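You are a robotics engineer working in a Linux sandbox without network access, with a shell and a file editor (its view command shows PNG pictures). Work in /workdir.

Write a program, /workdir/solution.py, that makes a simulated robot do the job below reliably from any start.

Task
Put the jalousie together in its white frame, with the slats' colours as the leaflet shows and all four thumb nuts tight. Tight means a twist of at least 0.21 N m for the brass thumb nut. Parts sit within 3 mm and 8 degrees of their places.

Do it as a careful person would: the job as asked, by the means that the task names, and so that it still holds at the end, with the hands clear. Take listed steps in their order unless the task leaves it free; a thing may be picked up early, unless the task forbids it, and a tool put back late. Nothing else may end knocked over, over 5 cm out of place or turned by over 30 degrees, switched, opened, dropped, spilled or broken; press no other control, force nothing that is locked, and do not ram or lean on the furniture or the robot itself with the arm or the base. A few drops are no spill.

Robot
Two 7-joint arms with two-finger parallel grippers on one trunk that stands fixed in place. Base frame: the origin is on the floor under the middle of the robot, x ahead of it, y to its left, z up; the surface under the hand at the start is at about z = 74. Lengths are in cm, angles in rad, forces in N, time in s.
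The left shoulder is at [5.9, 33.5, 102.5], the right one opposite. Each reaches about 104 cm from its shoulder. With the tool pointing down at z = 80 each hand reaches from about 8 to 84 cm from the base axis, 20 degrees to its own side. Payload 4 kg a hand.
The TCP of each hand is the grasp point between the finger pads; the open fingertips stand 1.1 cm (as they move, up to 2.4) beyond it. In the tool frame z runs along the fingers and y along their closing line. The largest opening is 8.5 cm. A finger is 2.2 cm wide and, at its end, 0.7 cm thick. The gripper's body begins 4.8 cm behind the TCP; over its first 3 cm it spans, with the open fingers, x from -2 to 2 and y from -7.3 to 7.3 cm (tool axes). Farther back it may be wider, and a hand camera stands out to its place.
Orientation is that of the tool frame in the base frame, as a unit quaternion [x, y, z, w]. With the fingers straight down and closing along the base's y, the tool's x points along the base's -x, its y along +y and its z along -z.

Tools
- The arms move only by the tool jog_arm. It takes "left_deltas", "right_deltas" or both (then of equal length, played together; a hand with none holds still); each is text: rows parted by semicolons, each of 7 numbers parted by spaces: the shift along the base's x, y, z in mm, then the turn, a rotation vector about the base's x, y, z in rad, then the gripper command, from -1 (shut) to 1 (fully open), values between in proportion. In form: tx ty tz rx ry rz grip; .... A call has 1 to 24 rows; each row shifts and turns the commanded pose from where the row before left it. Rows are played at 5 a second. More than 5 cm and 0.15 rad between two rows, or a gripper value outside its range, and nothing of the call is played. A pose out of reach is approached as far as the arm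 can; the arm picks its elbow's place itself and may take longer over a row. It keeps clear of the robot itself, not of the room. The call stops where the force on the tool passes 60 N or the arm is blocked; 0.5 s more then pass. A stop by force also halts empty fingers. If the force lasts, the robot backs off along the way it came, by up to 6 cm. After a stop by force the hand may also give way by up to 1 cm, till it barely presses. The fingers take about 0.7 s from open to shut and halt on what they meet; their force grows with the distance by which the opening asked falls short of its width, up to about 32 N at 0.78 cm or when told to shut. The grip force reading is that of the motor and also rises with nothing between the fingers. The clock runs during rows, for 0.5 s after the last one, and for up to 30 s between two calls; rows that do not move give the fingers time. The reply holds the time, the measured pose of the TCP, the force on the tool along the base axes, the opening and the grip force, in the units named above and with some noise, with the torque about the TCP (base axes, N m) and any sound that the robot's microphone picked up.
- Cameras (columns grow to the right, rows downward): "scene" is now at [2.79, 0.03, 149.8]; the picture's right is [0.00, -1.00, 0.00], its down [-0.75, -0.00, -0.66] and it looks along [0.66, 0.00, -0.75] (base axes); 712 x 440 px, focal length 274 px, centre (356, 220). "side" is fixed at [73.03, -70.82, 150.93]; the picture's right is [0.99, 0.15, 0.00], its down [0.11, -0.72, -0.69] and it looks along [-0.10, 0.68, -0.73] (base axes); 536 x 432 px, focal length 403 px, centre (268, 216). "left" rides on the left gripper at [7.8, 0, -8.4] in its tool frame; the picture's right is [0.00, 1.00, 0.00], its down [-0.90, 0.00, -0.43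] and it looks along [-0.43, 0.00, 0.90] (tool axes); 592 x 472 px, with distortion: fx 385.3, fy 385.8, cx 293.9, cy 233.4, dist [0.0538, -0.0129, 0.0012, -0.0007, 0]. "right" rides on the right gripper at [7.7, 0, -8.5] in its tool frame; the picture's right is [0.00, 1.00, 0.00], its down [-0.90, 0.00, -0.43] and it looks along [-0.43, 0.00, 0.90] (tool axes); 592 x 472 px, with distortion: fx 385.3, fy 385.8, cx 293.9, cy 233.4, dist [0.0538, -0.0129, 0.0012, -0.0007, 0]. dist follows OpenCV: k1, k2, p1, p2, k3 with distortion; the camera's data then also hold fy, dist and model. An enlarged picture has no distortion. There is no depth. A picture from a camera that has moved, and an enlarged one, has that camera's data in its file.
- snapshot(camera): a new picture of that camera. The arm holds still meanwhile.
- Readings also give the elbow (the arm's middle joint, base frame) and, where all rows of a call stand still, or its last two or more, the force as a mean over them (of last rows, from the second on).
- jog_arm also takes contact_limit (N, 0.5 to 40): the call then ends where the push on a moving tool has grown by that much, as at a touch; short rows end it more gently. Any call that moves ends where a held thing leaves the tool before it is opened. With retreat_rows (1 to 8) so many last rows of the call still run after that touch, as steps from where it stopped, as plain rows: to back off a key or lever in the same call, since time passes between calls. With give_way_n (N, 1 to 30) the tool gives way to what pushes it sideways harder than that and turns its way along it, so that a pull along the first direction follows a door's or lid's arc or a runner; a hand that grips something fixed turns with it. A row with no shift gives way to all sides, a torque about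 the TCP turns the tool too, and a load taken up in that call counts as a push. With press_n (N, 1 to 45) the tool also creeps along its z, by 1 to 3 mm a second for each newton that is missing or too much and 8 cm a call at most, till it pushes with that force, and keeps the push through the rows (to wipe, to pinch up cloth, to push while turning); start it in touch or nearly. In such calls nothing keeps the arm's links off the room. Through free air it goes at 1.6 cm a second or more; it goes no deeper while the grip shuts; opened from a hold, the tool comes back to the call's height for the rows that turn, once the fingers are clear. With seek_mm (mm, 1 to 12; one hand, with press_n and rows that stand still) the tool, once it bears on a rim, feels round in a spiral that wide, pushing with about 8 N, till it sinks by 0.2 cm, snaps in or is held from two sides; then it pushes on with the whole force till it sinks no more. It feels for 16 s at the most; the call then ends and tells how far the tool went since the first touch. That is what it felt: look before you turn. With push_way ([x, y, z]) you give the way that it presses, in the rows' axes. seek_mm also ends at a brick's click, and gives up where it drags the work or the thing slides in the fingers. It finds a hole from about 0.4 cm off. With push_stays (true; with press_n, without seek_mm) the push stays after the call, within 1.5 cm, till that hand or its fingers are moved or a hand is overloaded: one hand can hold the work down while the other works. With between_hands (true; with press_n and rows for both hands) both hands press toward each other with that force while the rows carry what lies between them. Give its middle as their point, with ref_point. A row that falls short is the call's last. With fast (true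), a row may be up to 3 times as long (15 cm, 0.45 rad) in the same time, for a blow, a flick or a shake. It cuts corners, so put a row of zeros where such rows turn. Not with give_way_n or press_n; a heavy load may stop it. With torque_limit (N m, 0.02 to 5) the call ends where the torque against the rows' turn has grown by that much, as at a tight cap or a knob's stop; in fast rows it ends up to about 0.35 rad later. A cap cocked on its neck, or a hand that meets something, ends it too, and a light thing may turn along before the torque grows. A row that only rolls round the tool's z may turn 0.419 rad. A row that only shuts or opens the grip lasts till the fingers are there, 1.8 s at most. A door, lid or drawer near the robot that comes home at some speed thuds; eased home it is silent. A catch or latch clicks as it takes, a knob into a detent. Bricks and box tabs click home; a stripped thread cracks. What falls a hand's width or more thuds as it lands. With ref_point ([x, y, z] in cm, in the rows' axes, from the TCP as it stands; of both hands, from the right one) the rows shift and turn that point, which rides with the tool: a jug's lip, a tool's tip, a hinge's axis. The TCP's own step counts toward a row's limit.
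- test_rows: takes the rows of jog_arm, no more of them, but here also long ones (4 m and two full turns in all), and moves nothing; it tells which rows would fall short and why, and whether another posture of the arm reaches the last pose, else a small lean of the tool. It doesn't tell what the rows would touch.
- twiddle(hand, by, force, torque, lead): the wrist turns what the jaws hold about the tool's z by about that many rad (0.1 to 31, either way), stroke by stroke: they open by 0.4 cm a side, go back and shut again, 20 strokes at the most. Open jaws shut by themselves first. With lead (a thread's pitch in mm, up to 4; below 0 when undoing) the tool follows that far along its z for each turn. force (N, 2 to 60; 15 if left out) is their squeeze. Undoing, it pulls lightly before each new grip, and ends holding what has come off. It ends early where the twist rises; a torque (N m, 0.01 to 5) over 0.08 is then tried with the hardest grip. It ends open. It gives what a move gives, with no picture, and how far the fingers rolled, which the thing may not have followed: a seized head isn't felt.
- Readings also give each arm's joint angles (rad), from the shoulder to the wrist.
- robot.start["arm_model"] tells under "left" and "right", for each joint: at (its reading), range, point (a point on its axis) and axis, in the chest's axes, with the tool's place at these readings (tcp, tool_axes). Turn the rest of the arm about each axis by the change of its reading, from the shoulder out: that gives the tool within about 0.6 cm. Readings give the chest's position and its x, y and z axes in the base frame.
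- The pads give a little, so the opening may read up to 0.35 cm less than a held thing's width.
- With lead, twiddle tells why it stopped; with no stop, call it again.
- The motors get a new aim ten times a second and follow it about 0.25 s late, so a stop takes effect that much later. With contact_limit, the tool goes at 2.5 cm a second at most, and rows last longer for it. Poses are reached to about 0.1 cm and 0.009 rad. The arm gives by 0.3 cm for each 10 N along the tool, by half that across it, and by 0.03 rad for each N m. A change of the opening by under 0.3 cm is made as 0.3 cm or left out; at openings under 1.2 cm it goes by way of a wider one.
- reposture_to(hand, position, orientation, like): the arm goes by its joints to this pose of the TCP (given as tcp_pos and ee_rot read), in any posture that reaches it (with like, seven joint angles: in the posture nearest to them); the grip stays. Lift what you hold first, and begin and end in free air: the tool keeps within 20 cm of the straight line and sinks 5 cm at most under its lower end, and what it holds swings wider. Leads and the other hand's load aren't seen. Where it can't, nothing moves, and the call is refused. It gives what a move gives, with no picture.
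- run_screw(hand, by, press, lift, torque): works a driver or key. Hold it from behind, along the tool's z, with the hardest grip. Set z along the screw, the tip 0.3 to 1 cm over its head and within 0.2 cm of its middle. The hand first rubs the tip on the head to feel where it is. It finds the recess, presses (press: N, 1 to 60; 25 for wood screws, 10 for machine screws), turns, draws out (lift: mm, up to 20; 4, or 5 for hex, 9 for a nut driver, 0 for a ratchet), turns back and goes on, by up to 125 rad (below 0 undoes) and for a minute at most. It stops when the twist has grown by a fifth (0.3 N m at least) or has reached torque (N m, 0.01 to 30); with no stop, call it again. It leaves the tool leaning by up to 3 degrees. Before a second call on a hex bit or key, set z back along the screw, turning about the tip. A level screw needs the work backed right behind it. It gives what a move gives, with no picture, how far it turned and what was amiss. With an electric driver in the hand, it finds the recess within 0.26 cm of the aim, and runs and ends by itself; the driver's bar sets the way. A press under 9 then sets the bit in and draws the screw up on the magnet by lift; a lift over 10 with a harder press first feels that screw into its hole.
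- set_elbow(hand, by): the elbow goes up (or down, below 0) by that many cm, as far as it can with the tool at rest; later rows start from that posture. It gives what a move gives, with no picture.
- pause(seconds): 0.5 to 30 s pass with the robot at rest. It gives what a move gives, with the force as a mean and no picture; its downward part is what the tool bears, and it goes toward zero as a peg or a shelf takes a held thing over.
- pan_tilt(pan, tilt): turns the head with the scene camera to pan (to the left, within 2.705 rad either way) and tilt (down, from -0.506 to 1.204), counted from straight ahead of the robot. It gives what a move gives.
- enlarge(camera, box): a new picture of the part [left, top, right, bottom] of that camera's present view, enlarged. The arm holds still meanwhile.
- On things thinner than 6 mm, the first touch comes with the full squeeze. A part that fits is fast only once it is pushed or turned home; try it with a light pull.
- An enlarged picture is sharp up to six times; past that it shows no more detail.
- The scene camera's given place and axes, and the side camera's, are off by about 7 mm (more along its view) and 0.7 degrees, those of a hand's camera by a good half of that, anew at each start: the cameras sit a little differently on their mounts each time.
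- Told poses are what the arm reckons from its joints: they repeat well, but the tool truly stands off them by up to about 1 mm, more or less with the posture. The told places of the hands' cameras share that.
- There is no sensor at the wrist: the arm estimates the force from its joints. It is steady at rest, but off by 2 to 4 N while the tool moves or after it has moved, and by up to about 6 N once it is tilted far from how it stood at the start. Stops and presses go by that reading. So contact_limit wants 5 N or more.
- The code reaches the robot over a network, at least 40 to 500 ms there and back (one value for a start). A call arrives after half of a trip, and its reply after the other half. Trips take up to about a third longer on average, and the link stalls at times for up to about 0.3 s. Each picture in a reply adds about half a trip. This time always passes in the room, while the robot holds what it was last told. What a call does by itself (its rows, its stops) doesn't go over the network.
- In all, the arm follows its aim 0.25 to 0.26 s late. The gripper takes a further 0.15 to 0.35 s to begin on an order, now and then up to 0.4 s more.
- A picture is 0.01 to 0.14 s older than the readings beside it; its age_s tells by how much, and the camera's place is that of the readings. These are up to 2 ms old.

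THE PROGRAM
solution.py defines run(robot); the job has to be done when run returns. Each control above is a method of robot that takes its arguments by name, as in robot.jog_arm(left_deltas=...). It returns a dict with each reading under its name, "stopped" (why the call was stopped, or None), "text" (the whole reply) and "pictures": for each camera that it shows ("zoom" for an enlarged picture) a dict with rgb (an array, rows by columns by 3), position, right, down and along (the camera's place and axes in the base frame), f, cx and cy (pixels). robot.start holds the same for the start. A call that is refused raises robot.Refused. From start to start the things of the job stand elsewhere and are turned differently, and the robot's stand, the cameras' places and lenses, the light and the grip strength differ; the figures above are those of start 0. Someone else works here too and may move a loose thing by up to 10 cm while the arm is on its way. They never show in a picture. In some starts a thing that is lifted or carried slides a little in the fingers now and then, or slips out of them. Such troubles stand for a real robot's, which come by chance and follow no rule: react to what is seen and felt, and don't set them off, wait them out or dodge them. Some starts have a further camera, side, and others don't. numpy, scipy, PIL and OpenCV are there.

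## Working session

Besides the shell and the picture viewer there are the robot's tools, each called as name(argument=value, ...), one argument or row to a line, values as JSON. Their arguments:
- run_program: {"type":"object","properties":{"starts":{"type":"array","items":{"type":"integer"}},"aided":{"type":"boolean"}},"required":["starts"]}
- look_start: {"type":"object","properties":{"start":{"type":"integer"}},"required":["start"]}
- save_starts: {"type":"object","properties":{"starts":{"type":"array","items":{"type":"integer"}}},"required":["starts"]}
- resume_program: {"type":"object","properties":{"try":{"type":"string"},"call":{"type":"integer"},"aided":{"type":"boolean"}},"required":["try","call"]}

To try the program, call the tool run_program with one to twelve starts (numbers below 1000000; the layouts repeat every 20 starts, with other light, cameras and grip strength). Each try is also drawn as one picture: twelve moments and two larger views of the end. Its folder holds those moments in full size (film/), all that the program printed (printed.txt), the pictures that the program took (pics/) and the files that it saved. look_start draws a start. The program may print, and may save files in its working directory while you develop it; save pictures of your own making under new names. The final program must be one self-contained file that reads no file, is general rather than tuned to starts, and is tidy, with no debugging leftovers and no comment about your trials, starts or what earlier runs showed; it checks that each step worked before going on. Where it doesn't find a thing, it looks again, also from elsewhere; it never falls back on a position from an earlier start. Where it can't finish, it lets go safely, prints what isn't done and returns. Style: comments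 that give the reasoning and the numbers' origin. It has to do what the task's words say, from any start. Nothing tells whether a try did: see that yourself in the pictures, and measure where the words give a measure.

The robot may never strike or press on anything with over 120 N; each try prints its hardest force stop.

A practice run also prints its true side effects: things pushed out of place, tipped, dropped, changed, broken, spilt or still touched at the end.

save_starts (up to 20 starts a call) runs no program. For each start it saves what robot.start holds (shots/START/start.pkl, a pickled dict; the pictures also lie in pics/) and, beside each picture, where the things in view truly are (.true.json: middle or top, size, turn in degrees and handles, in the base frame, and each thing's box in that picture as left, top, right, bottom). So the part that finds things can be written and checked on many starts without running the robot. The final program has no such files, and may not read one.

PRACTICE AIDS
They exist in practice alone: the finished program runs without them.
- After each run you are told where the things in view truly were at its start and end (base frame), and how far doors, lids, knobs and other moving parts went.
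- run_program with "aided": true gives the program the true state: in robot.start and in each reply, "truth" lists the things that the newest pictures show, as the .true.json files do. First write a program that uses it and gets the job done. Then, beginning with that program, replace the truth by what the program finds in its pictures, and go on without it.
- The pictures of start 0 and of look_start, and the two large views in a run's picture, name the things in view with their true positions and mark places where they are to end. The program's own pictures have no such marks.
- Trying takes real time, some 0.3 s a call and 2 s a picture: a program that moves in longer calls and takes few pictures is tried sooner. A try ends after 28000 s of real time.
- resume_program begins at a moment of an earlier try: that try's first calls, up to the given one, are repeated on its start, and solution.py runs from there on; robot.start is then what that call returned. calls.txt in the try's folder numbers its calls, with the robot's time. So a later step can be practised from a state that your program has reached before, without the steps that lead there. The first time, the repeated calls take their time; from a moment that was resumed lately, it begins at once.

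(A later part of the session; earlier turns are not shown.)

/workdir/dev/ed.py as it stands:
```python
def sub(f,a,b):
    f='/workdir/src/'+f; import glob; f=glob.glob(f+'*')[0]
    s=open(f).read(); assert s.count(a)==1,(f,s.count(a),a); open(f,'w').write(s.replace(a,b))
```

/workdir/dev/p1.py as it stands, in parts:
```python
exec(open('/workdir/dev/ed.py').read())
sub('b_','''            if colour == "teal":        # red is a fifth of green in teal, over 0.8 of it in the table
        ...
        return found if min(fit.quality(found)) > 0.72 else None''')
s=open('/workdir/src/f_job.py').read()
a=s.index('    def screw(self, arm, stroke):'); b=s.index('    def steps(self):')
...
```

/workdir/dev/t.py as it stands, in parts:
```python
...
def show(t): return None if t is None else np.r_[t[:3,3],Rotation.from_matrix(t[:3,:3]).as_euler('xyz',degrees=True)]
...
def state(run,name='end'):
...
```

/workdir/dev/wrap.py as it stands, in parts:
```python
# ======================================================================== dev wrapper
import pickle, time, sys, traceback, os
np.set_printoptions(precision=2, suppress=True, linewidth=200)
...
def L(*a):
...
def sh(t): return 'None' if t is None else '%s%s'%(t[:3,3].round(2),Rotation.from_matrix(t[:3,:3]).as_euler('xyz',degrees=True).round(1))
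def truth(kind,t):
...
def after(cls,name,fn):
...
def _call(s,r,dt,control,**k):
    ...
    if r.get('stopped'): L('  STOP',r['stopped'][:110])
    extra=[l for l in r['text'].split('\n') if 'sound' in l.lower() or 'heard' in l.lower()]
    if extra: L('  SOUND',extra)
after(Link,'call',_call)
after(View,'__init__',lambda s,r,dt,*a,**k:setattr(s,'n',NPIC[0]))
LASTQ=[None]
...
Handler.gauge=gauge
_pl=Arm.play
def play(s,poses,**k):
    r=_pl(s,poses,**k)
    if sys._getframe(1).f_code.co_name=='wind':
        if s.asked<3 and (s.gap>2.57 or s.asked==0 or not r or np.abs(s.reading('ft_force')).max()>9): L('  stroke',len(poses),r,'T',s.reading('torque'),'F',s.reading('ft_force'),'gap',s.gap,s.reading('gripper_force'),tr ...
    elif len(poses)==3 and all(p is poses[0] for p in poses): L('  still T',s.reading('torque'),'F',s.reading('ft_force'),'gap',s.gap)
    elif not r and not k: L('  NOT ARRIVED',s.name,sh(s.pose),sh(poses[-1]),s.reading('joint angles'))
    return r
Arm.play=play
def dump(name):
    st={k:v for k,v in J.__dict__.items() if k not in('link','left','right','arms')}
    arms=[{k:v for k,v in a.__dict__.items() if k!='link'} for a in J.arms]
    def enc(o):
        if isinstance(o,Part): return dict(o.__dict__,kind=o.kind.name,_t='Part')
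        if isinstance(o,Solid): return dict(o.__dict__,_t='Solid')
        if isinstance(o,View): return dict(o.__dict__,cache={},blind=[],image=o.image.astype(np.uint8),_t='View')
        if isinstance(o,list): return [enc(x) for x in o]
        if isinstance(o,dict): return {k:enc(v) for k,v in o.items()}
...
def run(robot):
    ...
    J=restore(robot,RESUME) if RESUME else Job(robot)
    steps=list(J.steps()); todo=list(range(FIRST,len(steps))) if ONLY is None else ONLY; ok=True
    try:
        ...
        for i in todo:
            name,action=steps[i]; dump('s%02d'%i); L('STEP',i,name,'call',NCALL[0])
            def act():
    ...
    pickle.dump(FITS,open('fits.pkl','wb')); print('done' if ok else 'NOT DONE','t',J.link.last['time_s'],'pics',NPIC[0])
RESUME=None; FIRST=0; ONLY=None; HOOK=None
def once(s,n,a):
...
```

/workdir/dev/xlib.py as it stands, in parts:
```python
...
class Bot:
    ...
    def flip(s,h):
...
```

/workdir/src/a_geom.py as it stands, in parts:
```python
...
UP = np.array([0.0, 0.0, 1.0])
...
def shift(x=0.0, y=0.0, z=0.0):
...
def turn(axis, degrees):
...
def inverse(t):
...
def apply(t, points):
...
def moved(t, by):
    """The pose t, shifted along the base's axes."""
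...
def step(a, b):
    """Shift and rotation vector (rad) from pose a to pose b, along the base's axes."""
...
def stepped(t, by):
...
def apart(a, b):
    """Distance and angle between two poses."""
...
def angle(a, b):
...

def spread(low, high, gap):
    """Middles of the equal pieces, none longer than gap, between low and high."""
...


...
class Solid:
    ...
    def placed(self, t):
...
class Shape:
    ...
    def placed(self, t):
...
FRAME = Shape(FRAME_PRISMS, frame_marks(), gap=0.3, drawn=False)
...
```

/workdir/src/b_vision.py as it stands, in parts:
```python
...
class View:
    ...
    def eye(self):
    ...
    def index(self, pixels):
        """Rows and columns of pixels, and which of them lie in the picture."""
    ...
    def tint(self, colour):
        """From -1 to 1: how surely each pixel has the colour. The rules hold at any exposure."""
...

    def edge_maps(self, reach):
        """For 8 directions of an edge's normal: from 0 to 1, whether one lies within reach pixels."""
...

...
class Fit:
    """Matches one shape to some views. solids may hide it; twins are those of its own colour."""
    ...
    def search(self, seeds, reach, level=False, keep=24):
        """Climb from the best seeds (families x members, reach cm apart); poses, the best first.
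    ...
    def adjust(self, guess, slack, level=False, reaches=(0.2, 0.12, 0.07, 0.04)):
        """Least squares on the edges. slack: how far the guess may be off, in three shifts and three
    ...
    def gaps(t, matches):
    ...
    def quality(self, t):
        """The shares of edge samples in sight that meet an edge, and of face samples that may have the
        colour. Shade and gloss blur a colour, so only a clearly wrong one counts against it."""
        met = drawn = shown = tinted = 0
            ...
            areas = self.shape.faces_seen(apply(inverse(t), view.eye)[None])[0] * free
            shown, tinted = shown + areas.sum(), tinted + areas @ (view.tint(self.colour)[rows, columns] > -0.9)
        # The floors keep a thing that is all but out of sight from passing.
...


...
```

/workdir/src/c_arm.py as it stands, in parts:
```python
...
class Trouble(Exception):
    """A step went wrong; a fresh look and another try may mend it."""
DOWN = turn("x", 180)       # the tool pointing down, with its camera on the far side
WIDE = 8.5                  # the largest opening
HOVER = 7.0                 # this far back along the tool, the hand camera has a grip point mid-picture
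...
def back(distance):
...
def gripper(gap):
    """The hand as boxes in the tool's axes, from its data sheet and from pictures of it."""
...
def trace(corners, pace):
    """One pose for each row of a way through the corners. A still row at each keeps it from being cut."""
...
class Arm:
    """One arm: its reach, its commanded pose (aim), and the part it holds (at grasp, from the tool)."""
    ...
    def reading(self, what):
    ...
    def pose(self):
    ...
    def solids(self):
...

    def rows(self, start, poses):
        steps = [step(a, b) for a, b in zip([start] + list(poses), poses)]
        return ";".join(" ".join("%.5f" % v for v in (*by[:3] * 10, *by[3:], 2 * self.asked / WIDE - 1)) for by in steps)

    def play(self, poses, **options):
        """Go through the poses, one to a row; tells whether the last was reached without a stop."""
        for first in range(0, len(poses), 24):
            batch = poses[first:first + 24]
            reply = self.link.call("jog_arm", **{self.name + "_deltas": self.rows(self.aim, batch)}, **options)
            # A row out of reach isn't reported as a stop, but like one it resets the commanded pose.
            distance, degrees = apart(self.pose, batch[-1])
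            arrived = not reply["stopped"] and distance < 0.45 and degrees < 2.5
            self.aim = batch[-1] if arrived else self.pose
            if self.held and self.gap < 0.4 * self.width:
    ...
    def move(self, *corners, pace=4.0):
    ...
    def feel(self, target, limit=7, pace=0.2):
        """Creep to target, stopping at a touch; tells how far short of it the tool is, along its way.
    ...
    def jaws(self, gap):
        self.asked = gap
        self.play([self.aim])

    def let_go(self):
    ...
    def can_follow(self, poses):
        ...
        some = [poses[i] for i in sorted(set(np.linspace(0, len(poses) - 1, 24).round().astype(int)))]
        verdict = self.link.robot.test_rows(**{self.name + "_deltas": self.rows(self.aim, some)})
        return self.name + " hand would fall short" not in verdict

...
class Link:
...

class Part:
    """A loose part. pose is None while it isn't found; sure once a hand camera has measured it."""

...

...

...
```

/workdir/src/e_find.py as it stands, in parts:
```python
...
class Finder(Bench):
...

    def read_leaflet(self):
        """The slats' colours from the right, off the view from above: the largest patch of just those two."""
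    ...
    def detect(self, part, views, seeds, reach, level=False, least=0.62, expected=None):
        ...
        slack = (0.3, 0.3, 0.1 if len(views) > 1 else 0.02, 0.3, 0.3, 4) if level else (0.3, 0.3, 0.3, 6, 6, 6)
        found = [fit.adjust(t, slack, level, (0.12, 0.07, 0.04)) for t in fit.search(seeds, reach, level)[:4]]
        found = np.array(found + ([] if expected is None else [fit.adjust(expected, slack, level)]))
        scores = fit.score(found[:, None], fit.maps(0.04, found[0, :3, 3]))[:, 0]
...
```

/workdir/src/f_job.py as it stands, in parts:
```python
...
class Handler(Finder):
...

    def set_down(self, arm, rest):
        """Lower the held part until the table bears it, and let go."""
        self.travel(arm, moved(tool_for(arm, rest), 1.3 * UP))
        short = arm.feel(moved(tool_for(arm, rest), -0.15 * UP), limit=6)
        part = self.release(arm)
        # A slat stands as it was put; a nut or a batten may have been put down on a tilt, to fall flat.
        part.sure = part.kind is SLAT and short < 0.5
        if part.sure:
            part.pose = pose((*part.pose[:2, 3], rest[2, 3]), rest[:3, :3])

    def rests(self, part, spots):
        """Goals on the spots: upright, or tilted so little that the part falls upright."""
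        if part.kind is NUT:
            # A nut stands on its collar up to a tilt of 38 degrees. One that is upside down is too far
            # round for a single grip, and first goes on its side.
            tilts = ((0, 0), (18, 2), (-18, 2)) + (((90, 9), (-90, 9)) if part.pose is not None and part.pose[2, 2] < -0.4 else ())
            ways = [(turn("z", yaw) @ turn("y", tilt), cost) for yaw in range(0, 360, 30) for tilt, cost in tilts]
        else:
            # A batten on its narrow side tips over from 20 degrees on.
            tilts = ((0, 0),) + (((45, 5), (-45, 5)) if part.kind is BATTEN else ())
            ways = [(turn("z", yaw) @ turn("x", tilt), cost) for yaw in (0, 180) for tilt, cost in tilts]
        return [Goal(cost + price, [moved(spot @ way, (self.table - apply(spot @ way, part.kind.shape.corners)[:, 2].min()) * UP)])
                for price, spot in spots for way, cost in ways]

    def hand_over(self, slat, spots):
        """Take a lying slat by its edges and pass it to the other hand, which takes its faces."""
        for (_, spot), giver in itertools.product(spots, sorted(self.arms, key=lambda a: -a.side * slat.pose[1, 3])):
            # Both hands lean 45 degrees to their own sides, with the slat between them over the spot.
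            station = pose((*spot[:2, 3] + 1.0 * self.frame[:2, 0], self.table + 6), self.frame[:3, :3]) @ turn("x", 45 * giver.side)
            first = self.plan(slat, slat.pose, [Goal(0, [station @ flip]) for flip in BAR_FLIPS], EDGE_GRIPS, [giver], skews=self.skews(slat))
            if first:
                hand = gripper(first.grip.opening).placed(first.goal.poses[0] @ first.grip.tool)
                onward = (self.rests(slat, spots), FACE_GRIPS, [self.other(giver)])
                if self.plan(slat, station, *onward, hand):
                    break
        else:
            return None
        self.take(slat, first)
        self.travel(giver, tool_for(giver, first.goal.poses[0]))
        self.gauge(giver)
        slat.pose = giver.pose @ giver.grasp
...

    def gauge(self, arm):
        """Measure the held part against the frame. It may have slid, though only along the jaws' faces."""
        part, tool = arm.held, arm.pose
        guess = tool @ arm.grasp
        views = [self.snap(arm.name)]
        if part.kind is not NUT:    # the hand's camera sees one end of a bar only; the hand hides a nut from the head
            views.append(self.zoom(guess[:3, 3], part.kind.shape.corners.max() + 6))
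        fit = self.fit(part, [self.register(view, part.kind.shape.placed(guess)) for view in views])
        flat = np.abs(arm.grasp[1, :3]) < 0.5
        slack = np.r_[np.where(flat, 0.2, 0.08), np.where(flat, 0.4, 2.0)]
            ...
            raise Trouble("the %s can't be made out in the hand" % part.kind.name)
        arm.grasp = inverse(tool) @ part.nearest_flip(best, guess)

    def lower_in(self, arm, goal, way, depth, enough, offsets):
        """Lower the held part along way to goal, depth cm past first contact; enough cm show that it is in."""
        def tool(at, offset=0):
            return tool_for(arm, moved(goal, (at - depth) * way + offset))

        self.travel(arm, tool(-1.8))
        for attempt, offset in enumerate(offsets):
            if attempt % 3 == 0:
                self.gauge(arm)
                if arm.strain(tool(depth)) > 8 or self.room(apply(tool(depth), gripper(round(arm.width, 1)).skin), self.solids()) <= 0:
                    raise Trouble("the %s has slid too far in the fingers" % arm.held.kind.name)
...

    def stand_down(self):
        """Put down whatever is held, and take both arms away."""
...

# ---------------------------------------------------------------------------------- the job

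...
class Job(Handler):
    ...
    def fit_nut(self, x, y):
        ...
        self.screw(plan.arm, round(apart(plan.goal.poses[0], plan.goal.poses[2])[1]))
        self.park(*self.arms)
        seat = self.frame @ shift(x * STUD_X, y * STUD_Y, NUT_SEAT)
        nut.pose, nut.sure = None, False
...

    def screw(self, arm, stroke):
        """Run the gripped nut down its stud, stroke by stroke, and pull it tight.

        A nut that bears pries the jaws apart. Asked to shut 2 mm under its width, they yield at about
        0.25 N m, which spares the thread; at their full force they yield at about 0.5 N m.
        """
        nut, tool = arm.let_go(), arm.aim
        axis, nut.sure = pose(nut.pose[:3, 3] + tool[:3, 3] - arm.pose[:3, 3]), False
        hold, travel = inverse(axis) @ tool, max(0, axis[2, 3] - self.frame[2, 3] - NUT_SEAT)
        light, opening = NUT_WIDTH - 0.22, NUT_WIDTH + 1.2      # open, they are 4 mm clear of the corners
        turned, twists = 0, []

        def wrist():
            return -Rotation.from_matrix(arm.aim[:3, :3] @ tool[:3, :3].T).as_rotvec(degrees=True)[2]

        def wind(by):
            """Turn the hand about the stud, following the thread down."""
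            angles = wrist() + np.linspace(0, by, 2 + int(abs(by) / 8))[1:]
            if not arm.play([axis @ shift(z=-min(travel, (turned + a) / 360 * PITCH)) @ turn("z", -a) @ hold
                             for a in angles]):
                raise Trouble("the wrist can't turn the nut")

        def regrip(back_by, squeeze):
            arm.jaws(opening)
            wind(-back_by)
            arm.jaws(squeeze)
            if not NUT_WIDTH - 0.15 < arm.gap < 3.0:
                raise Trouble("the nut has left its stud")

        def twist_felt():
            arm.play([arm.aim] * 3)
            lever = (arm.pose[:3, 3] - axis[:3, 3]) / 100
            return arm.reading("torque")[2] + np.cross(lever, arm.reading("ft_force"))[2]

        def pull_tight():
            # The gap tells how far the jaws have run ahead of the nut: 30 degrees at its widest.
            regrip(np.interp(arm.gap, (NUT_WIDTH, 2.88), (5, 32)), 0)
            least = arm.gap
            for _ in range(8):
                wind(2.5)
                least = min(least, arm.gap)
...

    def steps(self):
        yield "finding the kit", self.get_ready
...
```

View /workdir/view/a.png

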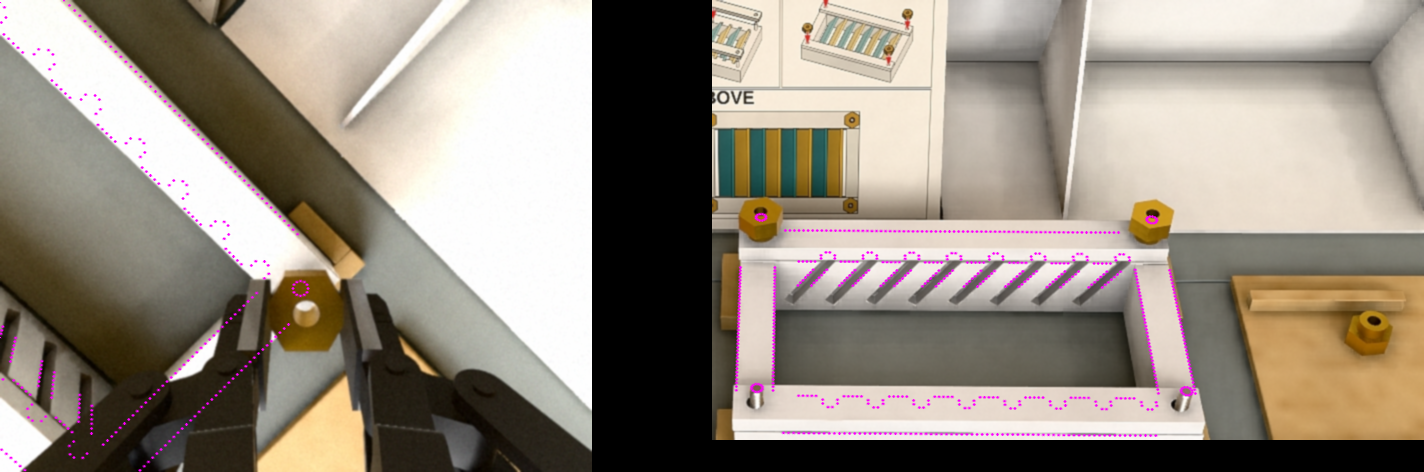

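```bash
cd /workdir && cat > dev/p2.py <<'E'
exec(open('/workdir/dev/ed.py').read())
# lenient colour
sub('b_','''    def edge_maps(self, reach):''','''    def may_be(self, colour):
        """The pixels that aren't clearly of another colour. Shade and glare leave little but the hue."""
        r, g, b = np.moveaxis(self.image, -1, 0) + 4
        return {"teal": r < 0.8 * g, "yellow": (b < 0.8 * r) & (g < 1.05 * r), "white": np.abs(r - b) < 0.3 * g}[colour]

    def edge_maps(self, reach):''')
sub('b_','''        """The shares of edge samples in sight that meet an edge, and of face samples that may have the
        colour. Shade and gloss blur a colour, so only a clearly wrong one counts against it."""''','''        """The shares of edge samples in sight that meet an edge, and of face samples that may have the colour."""''')
sub('b_','(view.tint(self.colour)[rows, columns] > -0.9)','view.may_be(self.colour)[rows, columns]')
# per-row gaps
sub('c_','''    def rows(self, start, poses):
        steps = [step(a, b) for a, b in zip([start] + list(poses), poses)]
        return ";".join(" ".join("%.5f" % v for v in (*by[:3] * 10, *by[3:], 2 * self.asked / WIDE - 1)) for by in steps)

    def play(self, poses, **options):
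        """Go through the poses, one to a row; tells whether the last was reached without a stop."""
        for first in range(0, len(poses), 24):
            batch = poses[first:first + 24]
            reply = self.link.call("jog_arm", **{self.name + "_deltas": self.rows(self.aim, batch)}, **options)
            # A row out of reach isn't reported as a stop, but like one it resets the commanded pose.
            distance, degrees = apart(self.pose, batch[-1])
            arrived = not reply["stopped"] and distance < 0.45 and degrees < 2.5
''','''    def rows(self, poses, gaps=()):
        """The rows from the present aim through the poses, as the robot takes them."""
        steps = [step(a, b) for a, b in zip([self.aim, *poses], poses)]
        return {self.name + "_deltas": ";".join(
            " ".join("%.5f" % v for v in (*by[:3] * 10, *by[3:], 2 * gap / WIDE - 1))
            for by, gap in zip(steps, gaps or itertools.repeat(self.asked)))}

    def play(self, poses, gaps=(), give=0.45, **options):
        """Go through the poses, one to a row; tells whether the last was reached without a stop.

        gaps: the jaws' opening in each row; give: how far a load may keep the tool from its aim.
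        """
        for first in range(0, len(poses), 24):
            batch, openings = poses[first:first + 24], gaps[first:first + 24]
            reply = self.link.call("jog_arm", **self.rows(batch, openings), **options)
            self.asked = openings[-1] if openings else self.asked
            # A row out of reach isn't reported as a stop, but like one it resets the commanded pose.
            distance, degrees = apart(self.pose, batch[-1])
            arrived = not reply["stopped"] and distance < give and degrees < 6 * give
''')
sub('c_','''        verdict = self.link.robot.test_rows(**{self.name + "_deltas": self.rows(self.aim, some)})
        return self.name + " hand would fall short" not in verdict''','''        return self.name + " hand would fall short" not in self.link.robot.test_rows(**self.rows(some))''')
sub('c_','''        self.asked = gap
        self.play([self.aim])''','''        self.play([self.aim], [gap], give=1.0)''')
# nut: the other way up
sub('e_','''        found = [fit.adjust(t, slack, level, (0.12, 0.07, 0.04)) for t in fit.search(seeds, reach, level)[:4]]
''','''        found = list(fit.search(seeds, reach, level)[:4])
        if part.kind is NUT and not level:      # from afar its hexagon looks the same either way up
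            found += [t @ shift(z=0.7) @ DOWN for t in found[:2]]
        found = [fit.adjust(t, slack, level, (0.12, 0.07, 0.04)) for t in found]
''')
sub('e_','''    def read_leaflet(self):''','''    def follow_frame(self):
        """Measure the frame anew, with the arms away: any push may use up its 1 mm of play."""
        self.park(*self.arms)
        fit = Fit([self.zoom(self.frame[:3, 3], 20)], FRAME, "white", self.fixtures + self.part_solids())
        found = fit.adjust(self.frame, (0.2, 0.2, 0.001, 0.001, 0.001, 0.6), level=True, reaches=(0.3, 0.2, 0.12, 0.07))
        if fit.quality(found)[0] > 0.6:
            for part in self.slats + self.battens + self.nuts:
                if part.fitted:
                    part.pose = found @ inverse(self.frame) @ part.pose
            self.frame = found

    def read_leaflet(self):''')
sub('e_','''        self.park(*self.arms)
        missing = [nut for nut in self.nuts if not nut.fitted]''','''        self.follow_frame()
        missing = [nut for nut in self.nuts if not nut.fitted]''')
sub('e_','''        self.park(*self.arms)
        self.overview = view = self.snap("scene")''','''        self.follow_frame()
        self.overview = view = self.snap("scene")''')
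# gauge with drift
sub('f_','''        """Measure the held part against the frame. It may have slid, though only along the jaws' faces."""
        part, tool = arm.held, arm.pose
        guess = tool @ arm.grasp
        views = [self.snap(arm.name)]
        if part.kind is not NUT:    # the hand's camera sees one end of a bar only; the hand hides a nut from the head
            views.append(self.zoom(guess[:3, 3], part.kind.shape.corners.max() + 6))
        fit = self.fit(part, [self.register(view, part.kind.shape.placed(guess)) for view in views])
''','''        """Measure the held part anew: it may have slid, though only along the jaws' faces.

        Returns the drift: the motion from where the frame is booked to where this arm now finds it.
        """
        part, guess = arm.held, arm.pose @ arm.grasp
        views = [self.snap(arm.name)]
        if part.kind is not NUT:    # the hand's camera sees one end of a bar only; the hand hides a nut from the head
            views.append(self.zoom(guess[:3, 3], part.kind.shape.corners.max() + 6))
        reckoned = views[0].pose
        fit = self.fit(part, [self.register(view, part.kind.shape.placed(guess)) for view in views])
        drift = reckoned @ inverse(views[0].pose)
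        tool = inverse(drift) @ arm.pose
        guess = tool @ arm.grasp
''')
sub('f_','''        arm.grasp = inverse(tool) @ part.nearest_flip(best, guess)
''','''        arm.grasp = inverse(tool) @ part.nearest_flip(best, guess)
        return drift
''')
sub('f_','''            return tool_for(arm, moved(goal, (at - depth) * way + offset))

        self.travel(arm, tool(-1.8))
        for attempt, offset in enumerate(offsets):
            if attempt % 3 == 0:
                self.gauge(arm)
''','''            return drift @ tool_for(arm, moved(goal, (at - depth) * way + offset))

        drift = np.eye(4)
        self.travel(arm, tool(-1.8))
        for attempt, offset in enumerate(offsets):
            if attempt % 3 == 0:
                drift = self.gauge(arm)
''')
s=open('/workdir/src/f_job.py').read()
a=s.index('    def screw(self, arm, stroke):'); b=s.index('    def steps(self):')
s=s[:a]+'''    def screw(self, arm, stroke):
        """Run the gripped nut down its stud, stroke by stroke, and pull it tight.

        A nut that bears pries the jaws apart. Asked to shut 2 mm under its width, they yield at about
        0.3 N m, which spares the thread; at their full force they yield at about 0.55 N m.
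        """
        nut = arm.let_go()
        axis, nut.sure = pose(nut.pose[:3, 3]), False
        hold = inverse(axis) @ stepped(arm.aim, step(arm.aim, arm.pose) * (1, 1, 0.7, 0, 0, 0))    # ease the push
        travel = max(0, axis[2, 3] - self.frame[2, 3] - NUT_SEAT)
        light, opening = NUT_WIDTH - 0.22, NUT_WIDTH + 1.2      # open, they are 4 mm clear of the corners
        turned, twists = 0, []

        def wind(by, squeeze):
            """Turn the nut on, following the thread down; at each stroke's end the hand takes a new grip."""
            nonlocal turned
            rows, end = [(arm.aim, squeeze)] * (squeeze != arm.asked), turned + by
            while turned < end:
                began = turned // stroke * stroke
                turned = min(end, turned + 8.58, began + stroke)        # a row may turn 8.59 degrees
                level = axis @ shift(z=-min(travel, turned / 360 * PITCH))
                rows.append((level @ turn("z", began - turned) @ hold, squeeze))
                if turned == began + stroke:
                    rows += [(level @ turn("z", a) @ hold, opening) for a in np.linspace(-stroke, 0, stroke // 60 * 7 + 1)]
                    rows.append((level @ hold, squeeze))
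            if not arm.play(*zip(*rows), give=1.0):
                raise Trouble("the wrist can't turn the nut")
            if not NUT_WIDTH - 0.15 < arm.gap < 3.0:
                raise Trouble("the nut has left its stud")

        def twist_felt():
            arm.play([arm.aim] * 3, give=1.0)
            lever = (arm.pose[:3, 3] - axis[:3, 3]) / 100
            return arm.reading("torque")[2] + np.cross(lever, arm.reading("ft_force"))[2]

        def pull_tight():
            for _ in range(12):         # on, till the jaws lie square on the nut again
                if arm.gap < NUT_WIDTH + 0.06:
                    break
                wind(6, light)
            least = WIDE
            for _ in range(12):
                wind(2.5, 0)
                least = min(least, arm.gap)
                if arm.gap > least + 0.06:
                    # The reading drifts, so the twist is what goes when the jaws open. One such
                    # measure is good to 0.12 N m.
                    gripped = twist_felt()
                    arm.jaws(opening)
                    twists.append(gripped - twist_felt())
                    return np.mean(twists[-3:]) > TIGHT + 0.12 / np.sqrt(len(twists[-3:]))
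            return False

        while turned < (travel / PITCH + 3) * 360:
            wind(80, light)     # not by whole sixths, after which pried jaws would have shut again unnoticed
            if arm.gap > NUT_WIDTH + 0.08 and pull_tight():
                arm.play(trace([arm.aim, arm.aim @ back(4)], 1.0))
                return
        raise Trouble("the nut turns without getting tight")

'''+s[b:]
open('/workdir/src/f_job.py','w').write(s)
E
python3 dev/p2.py && grep -n "def fetch" -A 28 src/f_job.py | head -5
```

```text
126:    def fetch(self, part, goals, grips, arms):
127-        """Get the part into a hand that can bring it to a goal, by way of the table if need be."""
128-        for _ in range(4):
129-            self.locate(part)
130-            plan = self.plan(part, part.pose, goals, grips, arms)
```

```bash
cd /workdir && cat > dev/p3.py <<'E'
exec(open('/workdir/dev/ed.py').read())
sub('f_','''        hold = inverse(axis) @ stepped(arm.aim, step(arm.aim, arm.pose) * (1, 1, 0.7, 0, 0, 0))    # ease the push
''','''        # The stud has drawn the hand onto its axis. The push from above stays, for the thread to bite.
        hold = inverse(axis) @ pose((*arm.pose[:2, 3], arm.aim[2, 3]), arm.aim[:3, :3])
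''')
s=open('/workdir/src/f_job.py').read()
a=s.index('    def set_down(self, arm, rest):'); b=s.index('    def gauge(self, arm):')
s=s[:a]+'''    def set_down(self, arm, rest):
        """Lower the held part until the table bears it, and let go."""
        self.travel(arm, moved(tool_for(arm, rest), 1.3 * UP))
        short = arm.feel(moved(tool_for(arm, rest), -0.15 * UP), limit=6)
        part = self.release(arm)
        # A slat stands as it was put; anything else may have been put down on a tilt, to fall flat.
        part.sure = part.kind is SLAT and abs(rest[2, 2]) > 0.999 and short < 0.5
        if part.sure:
            part.pose = pose((*part.pose[:2, 3], rest[2, 3]), rest[:3, :3])

    def rests(self, part, spots, tilts):
        """Goals on the spots (each with its price), with the part turned from upright by one of the tilts."""
        goals = []
        for (price, spot), yaw, tilt in itertools.product(spots, range(0, 360, 30 if part.kind is NUT else 180), tilts):
            t = spot @ turn("z", yaw) @ tilt
            lowest = apply(t, part.kind.shape.corners)[:, 2].min()
            goals.append(Goal(price + angle(tilt[:3, 2], tilts[0][:3, 2]) / 9, [moved(t, (self.table - lowest) * UP)]))
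        return goals

    def hand_over(self, slat, spots):
        """Take a lying slat by its edges and pass it to the other hand, which takes its faces."""
        rests = self.rests(slat, spots, SLAT_RESTS)
        for (_, spot), giver in itertools.product(spots, sorted(self.arms, key=lambda a: -a.side * slat.pose[1, 3])):
            # Both hands lean 45 degrees to their own sides, with the slat between them over the spot.
            station = pose((*spot[:2, 3] + self.frame[:2, 0], self.table + 6), self.frame[:3, :3]) @ turn("x", 45 * giver.side)
            first = self.plan(slat, slat.pose, [Goal(0, [station @ flip]) for flip in BAR_FLIPS], EDGE_GRIPS,
                              [giver], skews=self.skews(slat))
            if first:
                hand = gripper(first.grip.opening).placed(first.goal.poses[0] @ first.grip.tool)
                if self.plan(slat, station, rests, FACE_GRIPS, [self.other(giver)], hand):
                    break
        else:
            return None
        self.take(slat, first)
        self.travel(giver, tool_for(giver, first.goal.poses[0]))
        self.gauge(giver)
        slat.pose = giver.pose @ giver.grasp
        second = self.plan(slat, slat.pose, rests, FACE_GRIPS, [self.other(giver)], gripper(first.grip.opening).placed(giver.pose))
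        if not second:
            raise Trouble("the other hand can't take the slat")
        self.close_on(second.arm, slat, second)
        giver.held = None
        giver.jaws(first.grip.opening)
        giver.move(giver.aim @ back(HOVER), pace=1.5)
        self.park(giver)
        return second

    def take_aside(self, part, spots):
        """Take the part so that it can be put down on a spot: upright, else nearer to that, else as it lies."""
        def take(grips, tilts):
            plan = self.plan(part, part.pose, self.rests(part, spots, tilts), grips, self.arms, skews=self.skews(part))
            if plan:
                self.take(part, plan)
            return plan

        lying = [tilt_of(part.pose)]
        if part.kind is SLAT:
            return (take(FACE_GRIPS, SLAT_RESTS) or self.hand_over(part, spots)
                    or take(FACE_GRIPS + EDGE_GRIPS, lying @ BAR_FLIPS))
        if part.kind is BATTEN:
            return take(BATTEN_GRIPS + SIDE_GRIPS, BATTEN_RESTS) or take(BATTEN_GRIPS + SIDE_GRIPS, lying @ BAR_FLIPS)
        return (take(ANY_NUT_GRIPS, NUT_RESTS) or (part.pose[2, 2] < -0.4 and take(ANY_NUT_GRIPS, NUT_SIDE_RESTS))
                or take(ANY_NUT_GRIPS, lying @ NUT.flips))

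    def fetch(self, part, goals, grips, arms):
        """Get the part into a hand that can bring it to a goal, by way of the table if need be."""
        for _ in range(5):
            self.locate(part)
            plan = self.plan(part, part.pose, goals, grips, arms)
            if plan:
                self.take(part, plan)
                return plan
            halfway = (part.pose[:3, 3] + goals[0].poses[0][:3, 3]) / 2
            onward = [(self.plan(part, t, goals, grips, arms), t) for t in itertools.islice(self.spots(part, halfway), 10)]
            spots = sorted([(plan.cost + 0.2 * rank, t) for rank, (plan, t) in enumerate(onward) if plan],
                           key=lambda spot: spot[0])[:3]
            if not spots:
                raise Trouble("there is no free spot to change the grip on the " + part.kind.name)
            plan = self.take_aside(part, spots)
            if not plan:
                part.sure, part.blocked = False, part.blocked + 1
                raise Trouble("the %s lies where no grip fits" % part.kind.name)
            self.set_down(plan.arm, plan.goal.poses[0])
        raise Trouble("the %s doesn't come to lie right" % part.kind.name)

'''+s[b:]
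a=s.index('    def stand_down(self):'); b=s.index('# ---------------------------------------------------------------------------------- the job')
s=s[:a]+'''    def put_aside(self, arm):
        """Put the held part on a free spot, upright if the grip allows it."""
        part = arm.held
        self.lift(arm)
        spots = list(enumerate(itertools.islice(self.spots(part, arm.pose[:3, 3]), 3)))
        tilts = np.array([np.eye(4), turn("x", 90), tilt_of(arm.pose @ arm.grasp)])[:, None] @ part.kind.flips
        goals = self.rests(part, spots, tilts.reshape(-1, 4, 4))
        if goals:
            poses, costs = np.array([goal.poses for goal in goals]), np.abs([goal.poses[0][2, 2] for goal in goals])
            best = self.cheapest(arm, tool_for(arm, poses), 10 * (1 - costs), Grip(None, arm.width, arm.width + 1.2, 0), self.solids(), 30)[1]
            if best is not None:
                self.set_down(arm, poses[best, 0])

    def stand_down(self):
        """Put down whatever is held, and take both arms away."""
        for arm in self.arms:
            if arm.held:
                try:
                    self.put_aside(arm)
                except Trouble as why:
                    print("while putting a part aside:", why)
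            if arm.held:        # no spot: lower it onto whatever is under it
                arm.feel(moved(arm.pose, (self.table + 2 - arm.pose[2, 3]) * UP), pace=0.3)
                self.release(arm)
            elif arm.asked < arm.gap - 0.1:
                arm.jaws(arm.gap + 1.2)
            if arm.pose[2, 3] < self.table + 12:
                arm.play(trace([arm.aim, arm.aim @ back(4)], 1.0))
            self.park(arm)


'''+s[b:]
a=s.index('    def steps(self):')
s=s[:a]+'''    def stages(self):
        """The leaflet's order of work. Within a stage the order is free."""
        ends, sides = ((1, "far"), (-1, "near")), ((1, "left"), (-1, "right"))
        return [[("finding the kit", self.get_ready)],
                [("slat %d" % (index + 1), functools.partial(self.fit_slat, index)) for index in range(8)],
                [("the %s batten" % end, functools.partial(self.fit_batten, x)) for x, end in ends],
                [("the %s %s nut" % (end, side), functools.partial(self.fit_nut, x, y)) for x, end in ends for y, side in sides]]

    def attempt(self, name, action):
        """Do one step, with a fresh look after each trouble; tells whether it got done."""
        for _ in range(5):
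            try:
                action()
                return True
            except (Trouble, self.link.robot.Refused) as why:
                print("%s: %s" % (name, why))
            try:
                if self.bare is not None:
                    self.stand_down()
                    self.map_table()
            except (Trouble, self.link.robot.Refused) as why:
                print("while making room:", why)
        return False


def run(robot):
    job = Job(robot)
    undone = []
    for stage in job.stages():
        # A step that fails gets another round after the others of its stage, whose parts may be in its way.
        for _ in range(0 if undone else 3):
            stage = [step for step in stage if not job.attempt(*step)]
        undone += [name for name, _ in stage]
    if job.bare is not None:
        job.attempt("taking the hands away", job.stand_down)
    print("Not done: " + ", ".join(undone) if undone else "The jalousie is together.")
'''
open('/workdir/src/f_job.py','w').write(s)
sub('a_','''def spread(low, high, gap):''','''def tilt_of(t):
    """The orientation of a pose, swivelled until its x points along the base's."""
    return turn("z", -np.degrees(np.arctan2(t[1, 0], t[0, 0]))) @ pose(axes=t[:3, :3])


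def spread(low, high, gap):''')
sub('c_','''class Part:''','''# Tilts at which a part may be let go on the table, the best first. A batten on its narrow side tips over
# from 20 degrees on. A nut rights itself from up to 38 degrees; one that is upside down is too far round
# for a single grip, and first goes on its side. A nut is tilted about the line that its jaws close along.
SLAT_RESTS = [np.eye(4)]
BATTEN_RESTS = turns([0], [0], (0, 45, -45))
NUT_RESTS, NUT_SIDE_RESTS = ([turn("y", tilt) @ turn("z", spin) for tilt in tilts for spin in (-30, -60)]
                             for tilts in ((0, 18, -18), (90, 105)))


class Part:''')
E
python3 dev/p3.py && python3 - <<'E'
s=open('/workdir/dev/wrap.py').read()
s=s.replace("steps=list(J.steps());","steps=sum(J.stages(),[]);")
a=s.index('_pl=Arm.play'); b=s.index('def dump(name)')
s=s[:a]+'''_pl=Arm.play
DROP=None; RNG=np.random.default_rng(0); DROPS=[0]
def play(s,poses,gaps=(),**k):
    fr=sys._getframe(1)
    if DROP and s.held and fr.f_code.co_name=='move' and fr.f_back.f_code.co_name=='travel' and DROPS[0]>0 and RNG.random()<DROP:
        DROPS[0]-=1; n=int(RNG.integers(0,max(1,len(poses)-2))); poses=(list(poses)+[poses[-1]]*4)[:n+4]
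        L('  INJECT',s.held.kind.name,s.name,'row',n,sh(poses[min(n+1,len(poses)-1)]@s.grasp))
        return _pl(s,poses+[poses[-1]]*2,[0]*n+[s.width+0.5]*5+[0],**k)
    r=_pl(s,poses,gaps,**k)
    if fr.f_code.co_name=='wind':
        if s.gap>2.57 or s.asked==0 or not r or np.abs(s.reading('ft_force')).max()>9: L('  stroke',len(poses),r,'T',s.reading('torque'),'F',s.reading('ft_force'),'gap',s.gap,s.reading('gripper_force'),truth('nut',s.pose)[:46])
    elif len(poses)==3 and all(p is poses[0] for p in poses): L('  still T',s.reading('torque'),'F',s.reading('ft_force'),'gap',s.gap)
    if not r and 'contact_limit' not in k: L('  NOT ARRIVED',s.name,sh(s.pose),sh(poses[-1]),s.reading('joint angles'),repr(s.link.last['text'][:300]))
    return r
Arm.play=play
after(Finder,'follow_frame',lambda s,r,dt:L('  frame',sh(s.frame),LASTQ[0]))
'''+s[b:]
s=s.replace("""    extra=[l for l in r['text'].split('\\n') if 'sound' in l.lower() or 'heard' in l.lower()]
""","""    extra=[l for l in r['text'].split('\\n') if any(w in l.lower() for w in('sound','heard','microph','thud','crack','click'))]
""")
s=s.replace("L('STEP',i,name,'call',NCALL[0])","L('STEP',i,name,'call',NCALL[0]); DROPS[0]=1")
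s=s.replace("    steps=sum(","    global RNG; RNG=np.random.default_rng(int(abs(robot.start['left_tcp_pos'][0])*1000)+SEED)\n    steps=sum(")
s=s.replace("RESUME=None;","SEED=0; RESUME=None;")
s=s.replace("import pickle, time, sys, traceback, os","import pickle, time, sys, traceback, os, warnings\nwarnings.filterwarnings('ignore',message='Gimbal')")
open('/workdir/dev/wrap.py','w').write(s)
E
cat > dev/q6.py <<'E'
exec(open('/workdir/dev/t.py').read())
j=state('016_start12','end')
for p in j.slats+j.battens+j.nuts: p.blocked=0
nut=[n for n in j.nuts if not n.fitted][0]; print(show(nut.pose))
spots=[(1+i*.2,t) for i,t in enumerate(itertools.islice(j.spots(nut,nut.pose[:3,3]),3))]
j.take=lambda p,plan:None
def pr(plan): print(plan and (plan.arm.name,round(plan.cost,1),plan.grip.width,show(nut.pose@plan.flip@plan.grip.tool@DOWN),show(plan.goal.poses[0]),show(plan.goal.poses[0]@plan.grip.tool@DOWN)))
t0=time.time(); pr(j.take_aside(nut,spots)); print(time.time()-t0)
for t in (spots[0][1]@DOWN, moved(spots[0][1]@turn('x',90)@turn('z',30),.35*UP), moved(spots[0][1]@turn('z',70)@turn('x',90)@turn('z',30),.35*UP),moved(spots[0][1]@turn('z',180)@turn('x',90)@turn('z',30),.35*UP),moved(spots[0][1]@turn('z',-90)@turn('x',90)@turn('z',30),.35*UP)):
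    nut.pose=t; t0=time.time(); print(show(t)); pr(j.take_aside(nut,spots)); print(time.time()-t0)
E
python3 dev/q6.py 2>&1 | grep -v -i "gimbal\|def show"
```

```text
[  76.38  -37.06   75.79 -179.84   -1.81   98.01]
('right', np.float64(13.2), np.float64(2.511473670974872), array([ 76.39, -37.11,  77.39,   1.81,   0.16,   8.02]), array([  59.06,  -14.55,   74.94,  178.51,   -1.04, -119.91]), array([ 59.11, -14.55,  76.54,   0.77,   1.65,  30.09]))
2.596259117126465
[  59.06  -14.55   74.9  -180.      0.     90.07]
('right', np.float64(8.7), np.float64(2.511473670974872), array([ 59.06, -14.55,  76.5 ,  -0.  ,   0.  ,   0.07]), array([  59.06,  -14.55,   74.9 , -180.  ,    0.  , -149.93]), array([ 59.06, -14.55,  76.5 ,  -0.  ,   0.  ,   0.07]))
3.2554068565368652
[ 59.06 -14.55  75.25  90.   -30.    90.07]
('right', np.float64(11.7), np.float64(2.9), array([ 59.91, -14.55,  77.11,  -0.  ,  15.  ,   0.07]), array([  59.05,  -10.55,   75.11,  -15.72,    8.89, -121.15]), array([ 58.3 ,  -9.25,  76.5 ,  -0.  , -57.  , -59.93]))
0.6466286182403564
[ 59.06 -14.55  75.25  90.   -30.   160.07]
('right', np.float64(13.7), np.float64(2.801184896238298), array([ 58.89, -13.59,  77.05, -15.5 ,  14.48,  66.11]), array([ 58.07, -24.55,  75.11,  -9.23,  15.52,  58.81]), array([ 58.56, -26.01,  76.48,   8.51, -57.29,  97.2 ]))
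1.0414862632751465
[ 59.06 -14.55  75.25  90.   -30.   -89.93]
('left', np.float64(8.3), np.float64(2.9), array([ 57.74, -14.55,  76.92,   0.  , -30.  ,   0.07]), array([ 59.05, -10.55,  75.11,  15.72,  -8.89, 148.85]), array([  58.03,  -11.15,   76.88,   -0.  ,   42.  , -149.93]))
0.6365945339202881
[ 59.06 -14.55  75.25  90.   -30.     0.07]
('right', np.float64(8.6), np.float64(2.9), array([ 59.06, -15.87,  76.92,   0.  , -30.  ,  90.07]), array([ 59.06, -14.55,  75.11,  15.72,  -8.89,  58.85]), array([ 58.47, -13.53,  76.88,  -0.  ,  42.  , 120.07]))
0.705432653427124
```

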